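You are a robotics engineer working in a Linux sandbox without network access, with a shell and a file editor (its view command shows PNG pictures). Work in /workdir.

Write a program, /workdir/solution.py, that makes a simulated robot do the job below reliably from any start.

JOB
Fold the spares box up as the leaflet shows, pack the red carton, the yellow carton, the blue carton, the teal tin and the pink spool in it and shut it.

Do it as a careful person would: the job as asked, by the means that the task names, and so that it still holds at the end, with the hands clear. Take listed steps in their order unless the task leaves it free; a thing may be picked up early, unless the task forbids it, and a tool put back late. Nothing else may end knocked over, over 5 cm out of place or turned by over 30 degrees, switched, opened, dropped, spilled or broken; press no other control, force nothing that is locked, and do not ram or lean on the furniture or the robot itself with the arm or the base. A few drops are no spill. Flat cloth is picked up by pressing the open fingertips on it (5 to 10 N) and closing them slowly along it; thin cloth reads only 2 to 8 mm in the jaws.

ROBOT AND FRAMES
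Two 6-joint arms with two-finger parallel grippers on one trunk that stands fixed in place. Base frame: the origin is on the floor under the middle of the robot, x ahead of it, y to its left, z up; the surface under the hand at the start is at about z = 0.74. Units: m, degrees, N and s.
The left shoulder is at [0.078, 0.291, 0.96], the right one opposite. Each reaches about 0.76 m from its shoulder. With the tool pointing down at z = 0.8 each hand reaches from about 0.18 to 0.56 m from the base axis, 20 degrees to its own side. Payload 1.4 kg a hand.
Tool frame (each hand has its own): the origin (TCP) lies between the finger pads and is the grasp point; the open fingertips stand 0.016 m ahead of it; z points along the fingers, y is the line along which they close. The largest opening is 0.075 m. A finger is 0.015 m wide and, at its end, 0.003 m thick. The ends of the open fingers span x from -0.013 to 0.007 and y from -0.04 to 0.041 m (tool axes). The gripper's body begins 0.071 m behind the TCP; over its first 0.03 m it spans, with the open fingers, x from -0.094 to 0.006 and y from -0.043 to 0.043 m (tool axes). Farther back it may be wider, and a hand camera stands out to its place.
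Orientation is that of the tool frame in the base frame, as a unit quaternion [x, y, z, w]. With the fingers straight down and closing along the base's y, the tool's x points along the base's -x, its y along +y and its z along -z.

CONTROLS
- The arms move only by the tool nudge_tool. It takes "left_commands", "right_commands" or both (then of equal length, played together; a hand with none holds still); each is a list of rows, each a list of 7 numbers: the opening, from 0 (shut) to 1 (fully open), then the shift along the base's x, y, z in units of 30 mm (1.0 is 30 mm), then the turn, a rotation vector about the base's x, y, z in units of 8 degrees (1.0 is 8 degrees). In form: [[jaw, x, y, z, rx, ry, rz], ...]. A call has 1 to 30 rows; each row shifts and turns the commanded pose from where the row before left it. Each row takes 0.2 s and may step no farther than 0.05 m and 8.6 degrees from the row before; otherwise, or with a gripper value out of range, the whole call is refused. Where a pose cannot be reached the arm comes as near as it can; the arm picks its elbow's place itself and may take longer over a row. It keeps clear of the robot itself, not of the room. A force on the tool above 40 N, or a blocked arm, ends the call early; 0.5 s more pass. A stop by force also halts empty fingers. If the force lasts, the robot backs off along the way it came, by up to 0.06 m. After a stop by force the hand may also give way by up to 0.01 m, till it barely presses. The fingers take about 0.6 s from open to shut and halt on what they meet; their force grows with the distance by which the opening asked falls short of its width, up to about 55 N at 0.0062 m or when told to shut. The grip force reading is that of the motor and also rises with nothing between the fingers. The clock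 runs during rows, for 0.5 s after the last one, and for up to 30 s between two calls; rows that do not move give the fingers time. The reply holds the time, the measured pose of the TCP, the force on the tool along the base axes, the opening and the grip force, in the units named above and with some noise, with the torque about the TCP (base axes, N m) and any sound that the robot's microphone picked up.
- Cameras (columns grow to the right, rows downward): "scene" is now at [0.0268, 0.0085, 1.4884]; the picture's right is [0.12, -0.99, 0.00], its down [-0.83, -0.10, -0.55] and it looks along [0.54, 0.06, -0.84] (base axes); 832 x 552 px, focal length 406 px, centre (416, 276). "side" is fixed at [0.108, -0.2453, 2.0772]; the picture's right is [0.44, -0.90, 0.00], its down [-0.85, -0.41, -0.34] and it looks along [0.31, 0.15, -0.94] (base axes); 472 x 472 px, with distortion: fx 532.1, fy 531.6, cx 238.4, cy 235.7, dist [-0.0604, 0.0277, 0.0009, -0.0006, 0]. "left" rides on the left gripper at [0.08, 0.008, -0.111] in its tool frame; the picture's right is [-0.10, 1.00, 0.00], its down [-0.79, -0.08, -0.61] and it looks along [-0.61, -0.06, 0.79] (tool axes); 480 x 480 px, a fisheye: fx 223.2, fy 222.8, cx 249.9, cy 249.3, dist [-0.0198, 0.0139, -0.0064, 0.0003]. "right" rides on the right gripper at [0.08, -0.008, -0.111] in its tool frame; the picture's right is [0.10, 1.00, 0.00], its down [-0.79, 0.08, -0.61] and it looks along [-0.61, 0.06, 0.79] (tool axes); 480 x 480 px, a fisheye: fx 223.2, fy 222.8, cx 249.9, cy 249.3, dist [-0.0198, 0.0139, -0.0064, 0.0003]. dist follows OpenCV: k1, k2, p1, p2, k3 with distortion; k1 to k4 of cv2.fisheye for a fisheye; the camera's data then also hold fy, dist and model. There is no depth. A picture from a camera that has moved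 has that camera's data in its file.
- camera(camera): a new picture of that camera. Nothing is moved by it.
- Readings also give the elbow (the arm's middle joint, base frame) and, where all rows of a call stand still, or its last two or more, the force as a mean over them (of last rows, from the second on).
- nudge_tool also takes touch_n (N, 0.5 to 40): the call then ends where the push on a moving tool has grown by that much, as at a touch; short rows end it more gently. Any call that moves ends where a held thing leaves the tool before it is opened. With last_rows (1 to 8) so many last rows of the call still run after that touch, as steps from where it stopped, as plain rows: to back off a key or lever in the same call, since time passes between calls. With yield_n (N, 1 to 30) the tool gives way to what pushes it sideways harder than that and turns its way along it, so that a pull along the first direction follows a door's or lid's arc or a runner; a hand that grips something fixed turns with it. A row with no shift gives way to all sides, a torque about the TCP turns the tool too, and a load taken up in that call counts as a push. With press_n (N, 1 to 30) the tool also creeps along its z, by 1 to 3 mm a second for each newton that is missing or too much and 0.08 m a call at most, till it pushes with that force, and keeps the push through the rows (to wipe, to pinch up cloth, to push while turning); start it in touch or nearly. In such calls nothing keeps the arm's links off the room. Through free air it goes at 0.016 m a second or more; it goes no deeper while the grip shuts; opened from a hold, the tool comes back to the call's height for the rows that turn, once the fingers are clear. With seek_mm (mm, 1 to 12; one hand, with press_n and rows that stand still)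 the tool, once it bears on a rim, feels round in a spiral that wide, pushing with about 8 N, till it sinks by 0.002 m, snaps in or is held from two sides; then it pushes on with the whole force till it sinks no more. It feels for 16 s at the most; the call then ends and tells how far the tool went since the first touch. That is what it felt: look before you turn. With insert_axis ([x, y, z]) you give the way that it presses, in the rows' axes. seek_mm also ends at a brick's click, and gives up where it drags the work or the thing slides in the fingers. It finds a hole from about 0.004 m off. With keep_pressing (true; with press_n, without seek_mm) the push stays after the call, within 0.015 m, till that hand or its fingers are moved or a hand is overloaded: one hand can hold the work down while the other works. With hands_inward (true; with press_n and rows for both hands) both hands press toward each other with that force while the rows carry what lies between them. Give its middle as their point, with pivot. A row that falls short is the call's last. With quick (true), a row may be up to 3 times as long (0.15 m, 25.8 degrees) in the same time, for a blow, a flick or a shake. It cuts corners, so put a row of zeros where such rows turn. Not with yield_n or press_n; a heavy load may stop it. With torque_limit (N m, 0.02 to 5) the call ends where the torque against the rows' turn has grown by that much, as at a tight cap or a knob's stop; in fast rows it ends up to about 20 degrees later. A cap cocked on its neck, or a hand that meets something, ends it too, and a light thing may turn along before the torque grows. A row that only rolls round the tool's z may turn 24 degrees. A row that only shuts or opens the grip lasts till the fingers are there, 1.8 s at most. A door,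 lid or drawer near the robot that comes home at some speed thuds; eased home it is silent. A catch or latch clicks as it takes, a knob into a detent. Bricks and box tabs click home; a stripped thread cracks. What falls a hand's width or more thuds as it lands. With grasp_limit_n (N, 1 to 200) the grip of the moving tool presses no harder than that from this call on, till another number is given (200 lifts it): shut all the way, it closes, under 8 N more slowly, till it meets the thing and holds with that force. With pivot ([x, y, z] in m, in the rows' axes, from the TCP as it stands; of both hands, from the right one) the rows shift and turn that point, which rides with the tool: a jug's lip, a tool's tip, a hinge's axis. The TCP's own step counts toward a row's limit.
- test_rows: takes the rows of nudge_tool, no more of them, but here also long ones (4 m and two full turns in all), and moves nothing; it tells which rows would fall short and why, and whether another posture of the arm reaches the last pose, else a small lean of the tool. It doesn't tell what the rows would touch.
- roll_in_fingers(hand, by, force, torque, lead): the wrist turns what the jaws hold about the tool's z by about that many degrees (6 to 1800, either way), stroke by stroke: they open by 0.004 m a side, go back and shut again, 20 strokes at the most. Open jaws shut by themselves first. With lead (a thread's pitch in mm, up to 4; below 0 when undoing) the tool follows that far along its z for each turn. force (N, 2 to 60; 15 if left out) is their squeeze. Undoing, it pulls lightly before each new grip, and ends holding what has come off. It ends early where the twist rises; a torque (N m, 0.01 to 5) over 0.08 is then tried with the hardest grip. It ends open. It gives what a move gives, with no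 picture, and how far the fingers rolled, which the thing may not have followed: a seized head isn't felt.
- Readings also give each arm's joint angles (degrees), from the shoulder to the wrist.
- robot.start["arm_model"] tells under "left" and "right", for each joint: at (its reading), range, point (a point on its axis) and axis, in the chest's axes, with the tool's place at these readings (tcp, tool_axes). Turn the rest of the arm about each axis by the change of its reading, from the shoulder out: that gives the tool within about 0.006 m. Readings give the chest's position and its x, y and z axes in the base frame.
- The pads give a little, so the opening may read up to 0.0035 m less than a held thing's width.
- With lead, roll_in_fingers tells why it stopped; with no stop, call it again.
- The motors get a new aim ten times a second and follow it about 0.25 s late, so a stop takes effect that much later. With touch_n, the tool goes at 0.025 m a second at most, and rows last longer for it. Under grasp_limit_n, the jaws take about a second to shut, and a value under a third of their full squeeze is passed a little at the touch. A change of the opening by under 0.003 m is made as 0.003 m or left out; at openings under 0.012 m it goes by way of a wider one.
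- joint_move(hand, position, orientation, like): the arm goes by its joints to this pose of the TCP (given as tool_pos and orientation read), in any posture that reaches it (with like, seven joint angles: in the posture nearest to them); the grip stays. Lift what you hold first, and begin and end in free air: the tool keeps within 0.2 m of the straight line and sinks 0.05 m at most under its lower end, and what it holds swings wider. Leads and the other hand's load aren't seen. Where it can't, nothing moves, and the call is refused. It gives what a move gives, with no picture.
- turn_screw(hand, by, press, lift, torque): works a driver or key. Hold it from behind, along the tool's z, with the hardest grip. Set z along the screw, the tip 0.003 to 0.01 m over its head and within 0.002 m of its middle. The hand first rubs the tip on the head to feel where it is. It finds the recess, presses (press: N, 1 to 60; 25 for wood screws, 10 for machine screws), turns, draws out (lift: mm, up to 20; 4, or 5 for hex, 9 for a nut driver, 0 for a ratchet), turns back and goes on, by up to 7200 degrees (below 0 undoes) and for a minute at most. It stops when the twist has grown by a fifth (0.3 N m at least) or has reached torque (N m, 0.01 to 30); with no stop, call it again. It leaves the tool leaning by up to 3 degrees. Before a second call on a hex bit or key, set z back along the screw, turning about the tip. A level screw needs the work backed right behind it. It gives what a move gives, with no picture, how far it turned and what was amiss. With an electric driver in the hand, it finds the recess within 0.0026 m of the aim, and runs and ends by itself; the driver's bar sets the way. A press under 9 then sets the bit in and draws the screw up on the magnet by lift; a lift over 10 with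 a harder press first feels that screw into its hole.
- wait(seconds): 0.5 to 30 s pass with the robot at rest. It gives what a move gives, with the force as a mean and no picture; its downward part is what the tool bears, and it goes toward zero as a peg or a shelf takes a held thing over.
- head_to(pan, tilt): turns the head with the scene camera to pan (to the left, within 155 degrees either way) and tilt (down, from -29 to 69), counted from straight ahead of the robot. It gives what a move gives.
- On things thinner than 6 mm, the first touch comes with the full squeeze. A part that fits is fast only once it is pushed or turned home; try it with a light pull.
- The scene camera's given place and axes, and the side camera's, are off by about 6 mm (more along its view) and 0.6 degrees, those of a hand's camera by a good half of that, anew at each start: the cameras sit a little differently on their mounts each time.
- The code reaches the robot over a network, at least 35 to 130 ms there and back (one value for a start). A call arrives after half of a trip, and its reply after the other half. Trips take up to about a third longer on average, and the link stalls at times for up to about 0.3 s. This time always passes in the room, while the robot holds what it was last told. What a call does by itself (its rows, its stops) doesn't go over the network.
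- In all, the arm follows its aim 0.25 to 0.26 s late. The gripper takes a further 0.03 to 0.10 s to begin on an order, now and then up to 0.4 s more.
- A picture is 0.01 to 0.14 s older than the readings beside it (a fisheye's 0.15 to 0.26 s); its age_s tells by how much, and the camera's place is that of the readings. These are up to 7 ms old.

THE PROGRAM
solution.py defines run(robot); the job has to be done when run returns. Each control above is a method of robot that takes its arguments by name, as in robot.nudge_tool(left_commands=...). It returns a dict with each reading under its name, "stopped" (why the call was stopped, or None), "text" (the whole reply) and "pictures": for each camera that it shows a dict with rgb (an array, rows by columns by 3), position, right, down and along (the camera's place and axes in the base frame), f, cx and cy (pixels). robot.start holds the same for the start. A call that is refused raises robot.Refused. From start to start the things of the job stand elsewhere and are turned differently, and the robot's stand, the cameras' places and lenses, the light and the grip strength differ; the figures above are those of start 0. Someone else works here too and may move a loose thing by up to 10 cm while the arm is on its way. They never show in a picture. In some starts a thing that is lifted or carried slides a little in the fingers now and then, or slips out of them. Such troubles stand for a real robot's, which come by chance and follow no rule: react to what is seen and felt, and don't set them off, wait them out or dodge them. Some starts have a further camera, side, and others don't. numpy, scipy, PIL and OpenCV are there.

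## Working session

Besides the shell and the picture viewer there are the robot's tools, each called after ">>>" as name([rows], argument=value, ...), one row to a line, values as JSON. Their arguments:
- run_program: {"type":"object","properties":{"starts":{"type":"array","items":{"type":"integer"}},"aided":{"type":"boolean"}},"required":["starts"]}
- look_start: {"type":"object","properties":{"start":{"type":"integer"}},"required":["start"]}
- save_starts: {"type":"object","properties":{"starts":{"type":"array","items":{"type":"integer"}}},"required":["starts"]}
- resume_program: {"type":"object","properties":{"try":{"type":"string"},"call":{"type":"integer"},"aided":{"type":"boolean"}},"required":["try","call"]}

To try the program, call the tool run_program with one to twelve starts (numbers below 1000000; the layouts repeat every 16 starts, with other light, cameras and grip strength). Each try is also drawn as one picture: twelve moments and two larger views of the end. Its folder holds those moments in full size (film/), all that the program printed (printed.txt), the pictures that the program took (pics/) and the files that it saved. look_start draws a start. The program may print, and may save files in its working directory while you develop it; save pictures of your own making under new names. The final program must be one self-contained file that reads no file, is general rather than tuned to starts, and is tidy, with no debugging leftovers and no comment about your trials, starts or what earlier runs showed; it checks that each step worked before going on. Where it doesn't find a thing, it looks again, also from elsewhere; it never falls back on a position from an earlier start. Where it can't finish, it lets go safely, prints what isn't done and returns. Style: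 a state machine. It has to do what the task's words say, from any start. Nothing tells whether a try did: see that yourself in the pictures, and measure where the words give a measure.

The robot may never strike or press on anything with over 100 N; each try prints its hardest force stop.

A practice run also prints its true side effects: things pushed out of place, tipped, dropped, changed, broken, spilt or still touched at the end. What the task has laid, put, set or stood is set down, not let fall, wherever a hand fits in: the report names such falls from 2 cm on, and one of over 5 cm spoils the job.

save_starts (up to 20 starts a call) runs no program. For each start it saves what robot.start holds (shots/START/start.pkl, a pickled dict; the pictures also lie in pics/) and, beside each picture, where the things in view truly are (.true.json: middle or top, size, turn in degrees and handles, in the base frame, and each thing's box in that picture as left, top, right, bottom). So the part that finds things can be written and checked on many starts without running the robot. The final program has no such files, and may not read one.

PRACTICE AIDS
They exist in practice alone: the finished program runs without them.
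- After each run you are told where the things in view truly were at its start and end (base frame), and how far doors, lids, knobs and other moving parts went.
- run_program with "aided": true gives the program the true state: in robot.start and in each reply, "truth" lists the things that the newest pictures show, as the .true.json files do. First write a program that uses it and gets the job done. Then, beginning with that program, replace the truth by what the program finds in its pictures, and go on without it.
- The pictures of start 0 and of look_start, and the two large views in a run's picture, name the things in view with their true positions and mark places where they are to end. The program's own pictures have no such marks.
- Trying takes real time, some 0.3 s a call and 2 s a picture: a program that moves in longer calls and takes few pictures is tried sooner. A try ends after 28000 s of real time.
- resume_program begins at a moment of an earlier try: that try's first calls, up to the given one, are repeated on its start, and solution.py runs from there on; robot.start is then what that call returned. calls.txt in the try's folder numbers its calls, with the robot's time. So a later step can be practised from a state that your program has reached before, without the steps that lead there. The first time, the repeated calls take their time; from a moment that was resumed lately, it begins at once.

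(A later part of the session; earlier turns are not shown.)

```bash
cd /workdir && ls -la src dev exp && wc -l src/* && cat mk.py
```

```text
dev:
total 286208
drwxr-xr-x  2 agent agent      4096 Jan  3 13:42 .
drwxr-xr-x 11 agent agent      4096 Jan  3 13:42 ..
-rw-r--r--  1 agent agent   4320799 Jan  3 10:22 cal37.pkl
-rw-r--r--  1 agent agent      1757 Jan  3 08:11 cam.py
-rw-r--r--  1 agent agent      2260 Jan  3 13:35 ev1.py
-rw-r--r--  1 agent agent      4766 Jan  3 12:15 harness.py
-rw-r--r--  1 agent agent      1694 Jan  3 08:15 kin.py
-rw-r--r--  1 agent agent      2836 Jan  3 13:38 learn.py
-rw-r--r--  1 agent agent      1321 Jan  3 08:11 lib0.py
-rw-r--r--  1 agent agent      3876 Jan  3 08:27 lib1.py
-rw-r--r--  1 agent agent      3122 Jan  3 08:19 lib2.py
-rw-r--r--  1 agent agent      1194 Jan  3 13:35 mkset.py
-rw-r--r--  1 agent agent      1261 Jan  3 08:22 mont.py
-rw-r--r--  1 agent agent      2733 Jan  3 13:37 off.py
-rw-r--r--  1 agent agent 288493733 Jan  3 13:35 set1.pkl
-rw-r--r--  1 agent agent       486 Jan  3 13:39 show1.py
-rw-r--r--  1 agent agent     76171 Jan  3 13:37 sol_old.py
-rw-r--r--  1 agent agent       670 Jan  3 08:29 t1.py
-rw-r--r--  1 agent agent      1105 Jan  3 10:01 t10.py
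-rw-r--r--  1 agent agent       383 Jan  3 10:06 t11.py
-rw-r--r--  1 agent agent       781 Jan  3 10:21 t12.py
-rw-r--r--  1 agent agent       880 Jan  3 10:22 t13.py
-rw-r--r--  1 agent agent      2140 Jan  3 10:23 t14.py
-rw-r--r--  1 agent agent       771 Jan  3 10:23 t15.py
-rw-r--r--  1 agent agent       754 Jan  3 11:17 t16.py
-rw-r--r--  1 agent agent       214 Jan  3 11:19 t17.py
-rw-r--r--  1 agent agent      1704 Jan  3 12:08 t18.py
-rw-r--r--  1 agent agent      1685 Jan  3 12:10 t19.py
-rw-r--r--  1 agent agent       785 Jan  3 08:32 t2.py
-rw-r--r--  1 agent agent      1437 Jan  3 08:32 t3.py
-rw-r--r--  1 agent agent       405 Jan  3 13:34 t30.py
-rw-r--r--  1 agent agent       654 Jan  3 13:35 t31.py
-rw-r--r--  1 agent agent       984 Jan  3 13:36 t32.py
-rw-r--r--  1 agent agent       872 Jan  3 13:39 t33.py
-rw-r--r--  1 agent agent       827 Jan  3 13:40 t34.py
-rw-r--r--  1 agent agent       756 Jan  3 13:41 t35.py
-rw-r--r--  1 agent agent      1322 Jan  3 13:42 t36.py
-rw-r--r--  1 agent agent       889 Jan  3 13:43 t37.py
-rw-r--r--  1 agent agent       942 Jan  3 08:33 t4.py
-rw-r--r--  1 agent agent      1265 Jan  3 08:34 t5.py
-rw-r--r--  1 agent agent       716 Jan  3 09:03 t6.py
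-rw-r--r--  1 agent agent      3066 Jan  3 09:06 t7.py
-rw-r--r--  1 agent agent      2672 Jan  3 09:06 t8.py
-rw-r--r--  1 agent agent       586 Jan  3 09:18 t9.py
-rw-r--r--  1 agent agent      1511 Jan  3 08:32 vis.py

exp:
total 92
drwxr-xr-x  2 agent agent  4096 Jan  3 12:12 .
drwxr-xr-x 11 agent agent  4096 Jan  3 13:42 ..
-rw-r--r--  1 agent agent  1143 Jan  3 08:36 e1.py
-rw-r--r--  1 agent agent  4767 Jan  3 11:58 e10.py
-rw-r--r--  1 agent agent   247 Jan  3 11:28 e11.py
-rw-r--r--  1 agent agent  7836 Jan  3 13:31 e12.py
-rw-r--r--  1 agent agent  1150 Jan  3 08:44 e2.py
-rw-r--r--  1 agent agent  1600 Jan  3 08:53 e3.py
-rw-r--r--  1 agent agent  1290 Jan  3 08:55 e4.py
-rw-r--r--  1 agent agent  1703 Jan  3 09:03 e5.py
-rw-r--r--  1 agent agent   357 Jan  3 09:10 e6.py
-rw-r--r--  1 agent agent   326 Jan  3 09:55 e7.py
-rw-r--r--  1 agent agent  4635 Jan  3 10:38 e8.py
-rw-r--r--  1 agent agent   849 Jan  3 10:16 e9.py
-rw-r--r--  1 agent agent  3398 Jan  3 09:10 lib.py
-rw-r--r--  1 agent agent 17034 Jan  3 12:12 lib2.py

src:
total 96
drwxr-xr-x  2 agent agent  4096 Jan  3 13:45 .
drwxr-xr-x 11 agent agent  4096 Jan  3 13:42 ..
-rw-r--r--  1 agent agent  3008 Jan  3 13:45 a_geometry.py
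-rw-r--r--  1 agent agent  5865 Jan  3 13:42 b_model.py
-rw-r--r--  1 agent agent  2276 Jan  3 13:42 c_picture.py
-rw-r--r--  1 agent agent 12126 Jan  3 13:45 d_fit.py
-rw-r--r--  1 agent agent  5347 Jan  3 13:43 d_spares.py
-rw-r--r--  1 agent agent  9845 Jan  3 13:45 e_arm.py
-rw-r--r--  1 agent agent  6292 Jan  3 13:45 f_rig.py
-rw-r--r--  1 agent agent  4739 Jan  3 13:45 g_watch.py
-rw-r--r--  1 agent agent  8619 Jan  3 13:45 h_plan.py
-rw-r--r--  1 agent agent  8685 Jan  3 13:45 i_moves.py
  102 src/a_geometry.py
  125 src/b_model.py
   45 src/c_picture.py
  203 src/d_fit.py
   96 src/d_spares.py
  187 src/e_arm.py
  126 src/f_rig.py
   91 src/g_watch.py
  147 src/h_plan.py
  187 src/i_moves.py
 1309 total
#!/usr/bin/env python3
# mk.py EXPERIMENT.py [RUNPREFIX CALL]  -> solution.py = src + harness + experiment (defines main(j))
import sys,glob,base64,zlib
s=''.join(open(f).read() for f in sorted(glob.glob('/workdir/src/*.py')))+open('/workdir/dev/harness.py').read()+open('/workdir/exp/lib.py').read()+open('/workdir/exp/lib2.py').read()+open(sys.argv[1]).read()
r=None
if len(sys.argv)>2: r=base64.b64encode(zlib.compress(open(glob.glob(f'/workdir/runs/{sys.argv[2]}*/ck_{sys.argv[3]}.pkl')[0],'rb').read())).decode()
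open('/workdir/solution.py','w').write(s+f'\nRESUME={r!r}\n'); compile(s,'s','exec')
```

```bash
cd /workdir && cat src/a_geometry.py src/b_model.py src/e_arm.py
```

```text
"""Folds the spares box, packs the five spares in it and shuts it.

Lengths are in millimetres and angles in degrees, except where the robot is addressed.
Box frame: origin on the table under the middle of the box's floor, u (x) toward the far side,
v (y) toward the front wall, z up.
"""
import re
from collections import Counter
from enum import Enum
from itertools import product

import cv2
import numpy as np
from numpy.lib.stride_tricks import sliding_window_view
from scipy import ndimage
from scipy.optimize import least_squares
from scipy.spatial.transform import Rotation

X, Y, Z = np.eye(3)
TABLE_Z = 740.0


# ---------------------------------------------------------------- geometry

def vec(*values):
    return np.array(values, float)


def unit(v):
    v = np.asarray(v, float)
    return v / (np.linalg.norm(v, axis=-1, keepdims=True) + 1e-12)


def sin(degrees):
    return np.sin(np.radians(degrees))


def cos(degrees):
    return np.cos(np.radians(degrees))


def wrap(degrees, period=360.0):
    return (degrees + period / 2) % period - period / 2


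def acos(value):
    return np.degrees(np.arccos(np.clip(value, -1, 1)))


def atan(rise, run):
    return np.degrees(np.arctan2(rise, run))


def bearing(v):
    return atan(v[..., 1], v[..., 0])


def turn(rotvec):
    """Rotation matrix of a rotation vector in degrees."""
    return cv2.Rodrigues(np.radians(np.asarray(rotvec, float)))[0]


def rotvec(matrix):
    return Rotation.from_matrix(matrix[:3, :3]).as_rotvec(degrees=True)


def spin(axis, degrees):
    """Rotation matrices about one axis, for any number of angles."""
    cross, degrees = np.cross(np.eye(3), axis), np.asarray(degrees, float)[..., None, None]
    return np.eye(3) + sin(degrees) * cross + (1 - cos(degrees)) * (cross @ cross)


def pose(rotation=np.eye(3), position=(0, 0, 0)):
    result = np.zeros(np.broadcast_shapes(np.shape(rotation)[:-2], np.shape(position)[:-1]) + (4, 4))
    result[..., :3, :3], result[..., :3, 3], result[..., 3, 3] = rotation, position, 1
    return result


def inverse(frame):
    return pose(frame[:3, :3].T, -frame[:3, :3].T @ frame[:3, 3])


def apply(frame, points):
    """Moves points by a frame, or a list of points by each of many frames."""
    shift = frame[:3, 3] if frame.ndim == 2 else frame[..., None, :3, 3]
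    return np.asarray(points, float) @ np.swapaxes(frame[..., :3, :3], -1, -2) + shift


def about(point, rotation, shift=(0, 0, 0)):
    """The motion that turns about a point by a rotation vector and then shifts."""
    matrix = turn(rotation)
    return pose(matrix, np.asarray(point) - matrix @ point + shift)


def within(polygon, points, margin=0.0):
    """Which plane points lie in a convex polygon, or less than margin outside it."""
    sides = np.roll(polygon, -1, axis=0) - polygon
    normals = unit(sides[:, ::-1] * [1, -1])
    normals *= np.sign(((polygon - polygon.mean(0)) * normals).sum(1))[:, None]
    return (points @ normals.T - (polygon * normals).sum(1)).max(-1) < margin


# ---------------------------------------------------------------- the blank

CARD = 3.0


class Panel:
    """A rigid piece of the blank, given as it lies flat; it reaches out from its crease."""

    def __init__(self, parent, hinge, outward, corners, kinds):
        self.parent = parent
        self.hinge = vec(*hinge, CARD / 2)
        self.outward = vec(*outward, 0)
        self.axis = np.cross(self.outward, Z)
        self.corners = np.array(corners, float)
        self.outline = np.c_[self.corners, np.full(len(corners), CARD / 2)]
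        self.kinds = kinds  # a letter for each side: c its own crease, e cut edge, - neither


def strip(parent, v0, v1, half0, half1, kinds):
    corners = [(-half0, v0), (half0, v0), (half1, v1), (-half1, v1)]
    return Panel(parent, (0, v0), (0, np.sign(v1 - v0)), corners, kinds)


def cut_blank():
    panels = {
        "floor": strip(None, -91.5, 91.5, 101.5, 101.5, "----"),
        "front": strip("floor", 91.5, 140.5, 103, 103, "ce-e"),
        "top": strip("front", 140.5, 147.5, 99, 99, "c---"),
        "inner": strip("top", 147.5, 195, 98, 98, "ceee"),
        "back": strip("floor", -91.5, -140.6, 103, 103, "ce-e"),
        "lid": strip("back", -140.6, -313.5, 97, 97, "c---"),
        "flap": strip("lid", -313.5, -353, 93, 80, "ceee"),
    }
    for name, s in (("near", -1), ("far", 1)):
        def mirrored(*corners):
            return [(s * u, v) for u, v in corners]
        panels[name + " side"] = Panel(
            "floor", (s * 101.5, 0), (s, 0), mirrored((101.5, -88.5), (101.5, 88.5), (150.4, 88.5), (150.4, -88.5)), "c-e-")
        panels[name + " front ear"] = Panel(
            name + " side", (0, 88.5), (0, 1),
            mirrored((104.5, 88.5), (148.7, 88.5), (148.7, 128), (139, 148), (104.5, 148)), "ceeee")
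        panels[name + " back ear"] = Panel(
            name + " side", (0, -88.5), (0, -1),
            mirrored((104.5, -88.5), (148.7, -88.5), (148.7, -125), (138, -143.7), (104.5, -143.7)), "ceeee")
        panels[name + " wing"] = Panel(
            "lid", (s * 97, 0), (s, 0),
            mirrored((97, -305), (97, -145), (111, -149), (122, -162), (137, -189), (137, -290)), "c-eeee")
    return panels


PANELS = cut_blank()
NAMES = list(PANELS)


def panel_frames(angles):
    """For each panel the motion from where it lies flat to where the crease angles put it."""
    frames = {}
    for name, panel in PANELS.items():
        if panel.parent is None:
            frames[name] = np.eye(4)
        elif angles.get(name, 0):
            frames[name] = frames[panel.parent] @ about(panel.hinge, panel.axis * angles[name])
        else:
            frames[name] = frames[panel.parent]
    return frames


class Solid:
    """The blank at some crease angles, each panel as the space behind eight planes: its sides, then its faces."""
    # what a surface's brightness and yellowness are made of: mean and spread of each feature's share in either
    LOOKS = np.array([
        (0, 0.2, 0, 0.06),  # normal along u
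        (0, 0.2, 0, 0.06),  # normal along v
        (0.3, 0.12, -0.05, 0.04),  # normal upward
        (0.03, 0.12, 0.08, 0.06),  # table
        (-0.16, 0.15, 0.03, 0.03),  # outer face
        (-0.26, 0.13, 0.04, 0.06),  # cut rim
        (-0.06, 0.05, 0.01, 0.02),  # crease line
        (-0.24, 0.17, 0.05, 0.02),  # slot
        (-0.12, 0.12, 0, 0.04),  # narrow nook
        (-0.1, 0.2, 0, 0.03),  # wide nook
    ])

    def __init__(self, angles):
        self.frames = np.array(list(panel_frames(angles).values()))
        self.backs = np.linalg.inv(self.frames)
        planes = SIDES.copy()
        planes[:, 0, 3] -= [min(abs(angles.get(name, 0)) / 90, 1) for name in NAMES]
        self.planes = np.float32(np.swapaxes(planes @ self.backs, 0, 1))

    def heights(self, points):
        return self.planes[..., :3] @ np.float32(points).T + self.planes[..., 3:]

    def cast(self, eye, rays):
        """How far rays from the eye go, and the features of the surfaces that they meet."""
        slopes = self.planes[..., :3] @ np.float32(rays).T + np.float32(1e-9)
        crossings = -self.heights(eye[None]) / slopes
        entries = np.where(slopes < 0, crossings, 0)
        entry = entries.max(0)
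        entry[entry > np.where(slopes > 0, crossings, np.inf).min(0)] = np.inf
        panel, to_table = entry.argmin(0), eye[2] / np.maximum(-rays[:, 2], 0.05)
        side = entries[:, panel, np.arange(len(rays))].argmax(0)
        card, depth = entry.min(0) < to_table, np.minimum(entry.min(0), to_table)
        points = eye + rays * depth[:, None]
        normals = np.where(card[:, None], self.planes[side, panel, :3], Z)
        flat = np.einsum("nij,nj->ni", self.backs[panel], np.c_[points, np.ones(len(rays))])
        inset = -np.einsum("nij,nj->ni", SIDES[panel], flat)
        line = np.exp(-0.5 * (np.where(CREASED[panel], inset, 99).min(1) / 1.5) ** 2) * card * (side == 7)
        slot = card & (panel == 0) & (np.abs(np.abs(flat[:, 0]) - 56) < 19) & (np.abs(flat[:, 1] - 85.3) < 2)
        nooks = [1 - np.clip(self.heights(points + size * normals).max(0).min(0) / size, 0, 1) for size in (4, 20)]
        return depth, np.column_stack([normals, ~card, card & (side == 6), card & CUT[panel, side], line, slot, *nooks])


def bounding_planes(panel):
    along = np.roll(panel.outline, -1, axis=0) - panel.outline
    normals = unit(np.cross(along, Z))
    normals *= np.sign(((panel.outline - panel.outline.mean(0)) * normals).sum(1))[:, None]
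    sides = np.c_[normals, -(panel.outline * normals).sum(1)]
    return np.vstack([sides, [(0, 0, 1, -99)] * (6 - len(sides)) + [(0, 0, -1, 0), (0, 0, 1, -CARD)]])


SIDES = np.array([bounding_planes(panel) for panel in PANELS.values()])
CUT, CREASED = (np.array([[kind in kinds for kind in panel.kinds.ljust(8)] for panel in PANELS.values()]) for kinds in ("e", "c-"))


# ---------------------------------------------------------------- an arm

OPEN = 75.0
TIP = vec(0, 0, 15.5)
STIFFNESS = vec(80, 80, 80, 10, 10, 10) * 1000 * np.pi / 180  # N mm per degree
WRIST, CUFF, FOREARM_KINK = vec(-44.4, 0, -166.3), 74.0, 13.77
LIMITS = np.array([(-148, -88, 24, -88, -88, -118), (148, 118, 175, 88, 88, 118)], float)
LAG = vec(0.1, 0.27, 0.15, 0.13, 0.14, 0.13)  # by how much friction keeps each joint behind its aim
NOD_STOP = 84.0
# balls that fill the hand, the fingers' ends last: centre in the tool frame, radius, and the jaw they ride on
HAND_BALLS = np.array(
    [(-40, 0, -168, 37, 0), (-44, 0, -133, 33, 0), (-65, 0, -92, 28, 0), (-20, 0, -92, 28, 0), (35, 0, -111, 12, 0), (84, 0, -115, 21, 0)]
    + [(x, s * y, z, radius, s * rides) for x, y, z, radius, rides in (
        (-6, 38, -64, 14, 0), (-44, 38, -64, 14, 0), (-82, 38, -64, 14, 0), (-8, 13, -56, 15, 1), (-45, 13, -54, 15, 1),
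        (-80, 6, -56, 12, 1), (-4, 8, -33, 10, 1), (-38, 7, -33, 10, 1), (-1, 3, -11, 6, 1), (-22, 3, -11, 6, 1), (-1, 1, 10, 4, 1))
       for s in (-1, 1)], float)
RADII = np.r_[50, 32, 32, 34, 52, 40, HAND_BALLS[:, 3]]


def room(joints):
    """By how many degrees postures stay clear of the joints' limits."""
    return np.minimum(joints - LIMITS[0], LIMITS[1] - joints).min(-1)


class Goal:
    """Puts a point of the tool (anchor) at a place, with the tool's axes, its opening and the force it exerts."""

    def __init__(self, place, axes, opening=0.0, anchor=TIP, force=(0, 0, 0)):
        self.place, self.axes, self.opening = np.array(place, float), axes, float(opening)
        self.anchor, self.force = np.array(anchor, float), np.array(force, float)

    @property
    def tool(self):
        return pose(self.axes, self.place - self.axes @ self.anchor)

    def but(self, shift=(0, 0, 0), **changes):
        return Goal(**{**vars(self), "place": self.place + shift, **changes})

    def slack(self, shift=(0, 0, 0), **changes):
        return self.but(shift, force=(0, 0, 0), **changes)

    def moved(self, frame):
        rotation = frame[:3, :3]
        return self.but(place=apply(frame, self.place), axes=rotation @ self.axes, force=rotation @ self.force)

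    def toward(self, other, share):
        def mix(a, b):
            return a + (b - a) * share
        axes = turn(rotvec(other.axes @ self.axes.T) * share) @ self.axes
        return Goal(mix(self.place, other.place), axes, mix(self.opening, other.opening),
                    mix(self.anchor, other.anchor), mix(self.force, other.force))


class Arm:
    """One arm's kinematics, and the errors that lie between its readings and its true pose."""
    # joint offsets, turn and shift of the camera on its mount, turn and shift of the whole arm
    ERROR_SPREAD = vec(2, 2, 2, 3, 3, 3, 0.4, 0.4, 0.4, 3, 3, 4, 1, 1, 1, 15, 15, 12)
    WORK_CENTRE = vec(420, -100, TABLE_Z)

    def __init__(self, name, start):
        model = start["arm_model"][name]
        foot, shoulder, _, elbow, cuff, _, _ = 1000 * (np.array(model["point"]) + start["chest position"])
        self.name = name
        self.base = vec(*foot[:2], shoulder[2])
        self.offset, self.upper, self.fore = np.linalg.norm(np.diff([self.base, shoulder, elbow, cuff], axis=0), axis=1)
        self.errors = np.zeros(18)
        self.read(start)
        self.nominal_mount = inverse(self.chain(self.joints)[0]) @ Picture(start["pictures"][name]).pose
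        self.aim_here(self.width)

    def chain(self, joints):
        """The tool's pose and each joint's point and axis, for any number of postures."""
        swing, lift, bend, nod, tilt, roll = np.moveaxis(joints, -1, 0)
        plane = spin(Z, swing)
        upper, fore, cuff = (plane @ spin(Y, angle) for angle in (lift, lift + bend - FOREARM_KINK, lift + bend + nod))
        axes = cuff @ spin(X, tilt) @ spin(Z, roll)
        links = [0 * plane[..., 0], self.offset * plane[..., 0], self.upper * upper[..., 2], self.fore * fore[..., 2],
                 CUFF * cuff[..., 2], -WRIST[2] * axes[..., 2]]
        points = self.base + np.cumsum(np.stack(links, -2), -2)
        hinges = np.stack([plane[..., 2], plane[..., 1], plane[..., 1], plane[..., 1], cuff[..., 0], axes[..., 2]], -2)
        return pose(axes, points[..., 4, :] - axes @ WRIST), points, hinges

    def solve(self, tool):
        """Joint angles for any number of tool poses; out of reach, the elbow passes its limit."""
        axes = tool[..., :3, :3]
        wrist = tool[..., :3, 3] + axes @ WRIST - self.base
        swing = bearing(wrist)
        m = spin(Z, -swing) @ axes
        slope = atan(m[..., 0, 2], m[..., 2, 2]) % 360
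        out, up = np.hypot(wrist[..., 0], wrist[..., 1]) - self.offset - CUFF * sin(slope), wrist[..., 2] - CUFF * cos(slope)
        span = np.hypot(out, up)
        lift = atan(out, up) - acos((self.upper ** 2 + span ** 2 - self.fore ** 2) / (2 * self.upper * span))
        bend = acos((span ** 2 - self.upper ** 2 - self.fore ** 2) / (2 * self.upper * self.fore)) + FOREARM_KINK
        bend = bend - np.maximum(span - self.upper - self.fore, 0)
        return np.stack([swing, lift, bend, slope - lift - bend, acos(m[..., 1, 2]) - 90, atan(m[..., 1, 0], m[..., 1, 1])], -1)

    def read(self, reply):
        def value(key):
            return np.array(reply[f"{self.name}_{key}"], float)
        self.joints = self.solve(pose(Rotation.from_quat(value("orientation")).as_matrix(), 1000 * value("tool_pos")))
        self.width, self.grip, self.force = 1000 * float(value("grip_width")), float(value("grip_force")), value("ft_force")

    def aim_here(self, opening):
        """Takes the measured pose as the commanded one."""
        self.aim, self.lead = self.joints.copy(), np.zeros(6)
        self.goal = Goal(self.at(), self.tool[:3, :3], min(opening, OPEN))

    def skew(self, errors):
        return about(self.WORK_CENTRE, errors[12:15], errors[15:])

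    def true_tool(self, joints, errors):
        return self.skew(errors) @ self.chain(joints + errors[:6])[0]

    def mount(self, errors):
        return self.nominal_mount @ pose(turn(errors[6:9]), errors[9:12])

    @property
    def tool(self):
        return self.true_tool(self.joints, self.errors)

    @property
    def camera(self):
        return self.tool @ self.mount(self.errors)

    def at(self, anchor=TIP):
        return apply(self.tool, anchor)

    def joints_for(self, tool):
        return self.solve(inverse(self.skew(self.errors)) @ tool) - self.errors[:6]

    def postures(self, goals):
        """The joints at some goals, and their aims: beyond by as much as the goals' forces make them give."""
        joints = self.joints_for(np.array([goal.tool for goal in goals]))
        tools, points, hinges = self.chain(joints)
        levers = apply(tools, [[goal.anchor] for goal in goals]) - points
        return joints, joints + (np.cross(hinges, levers) * [[goal.force] for goal in goals]).sum(-1) / STIFFNESS

    def posture(self, goal):
        return self.postures([goal])[1][0]

    def balls(self, joints, openings, errors):
        """Centres of the balls that stand for the arm's bulk, for a list of postures."""
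        tools, points, hinges = self.chain(joints + errors[:6])
        elbow, cuff, wrist = points[:, 2], points[:, 3], points[:, 4]
        limb = [cuff + (elbow - cuff) * share for share in (1, 0.7, 0.45, 0.22, 0)] + [wrist - 65 * hinges[:, 4]]
        hand = HAND_BALLS[:, :3] + np.reshape(openings, (-1, 1, 1)) / 2 * HAND_BALLS[:, 4:] * Y
        return apply(self.skew(errors), np.concatenate([np.stack(limb, 1), apply(tools, hand)], 1))

    def calibrate(self, views, finger_marks):
        """Fits the errors to camera poses seen at some postures and to where the own fingers show."""
        picture, points, pixels, across = finger_marks

        def misfit(errors):
            mount = self.mount(errors)
            parts = [errors / self.ERROR_SPREAD,
                     ((picture.pixels(apply(inverse(mount), points)) - pixels) * across).sum(1) / 0.6]
            for joints, camera in views:
                told, seen = self.true_tool(joints, errors), camera @ inverse(mount)
                below = vec(*seen[:2, 3], TABLE_Z)
                motion = told @ inverse(seen)
                parts += [(apply(motion, below) - below) / 0.7, rotvec(motion) / 0.3]
            return np.concatenate(parts)
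        result = least_squares(misfit, self.errors, loss="soft_l1", f_scale=2.0, x_scale=self.ERROR_SPREAD)
        self.errors = result.x
        return np.sqrt(np.mean(result.fun[18:] ** 2))


def find_fingers(pictures, mount):
    """Points on the open fingers' outline, where a hand's pictures show them, and the outline's normals there."""
    picture = pictures[0]
    red = cv2.GaussianBlur(np.median([p.rgb[..., 0] for p in pictures], axis=0).astype(np.float32), (0, 0), 0.7)
    outline = [(5.7, np.interp(z, (-42.5, -12.6, 13.5), (57.5, 44.3, 40.2)), z) for z in (-36, -28, -20, -6, 0, 5, 10)]
    points = np.array([vec(x, s * y, z) for s in (-1, 1) for x, y, z in outline + [(5.2, 39, 15.5)] * 4])
    outward = np.array([n for s in (-1, 1) for n in [s * Y] * len(outline) + [Z] * 4])

    def show(places):
        return picture.pixels(apply(inverse(mount), places))
    across = unit(show(points + outward) - show(points))
    shifts = np.mgrid[-9:9.1:0.75, -8:8.1:0.5, -9:9.1:0.75].reshape(3, -1).T
    shown = show(points + shifts[:, None])
    contrast = picture.sample(shown + 1.5 * across, red) - picture.sample(shown - 1.5 * across, red)
    pixels = shown[contrast.sum(1).argmax()]
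    offsets = np.arange(-3, 3.1, 0.25)
    rise = np.maximum(np.gradient(picture.sample(pixels[:, None] + across[:, None] * offsets[:, None], red), axis=1), 1e-3) ** 3
    return picture, points, pixels + across * (rise @ offsets / rise.sum(1))[:, None], across
```

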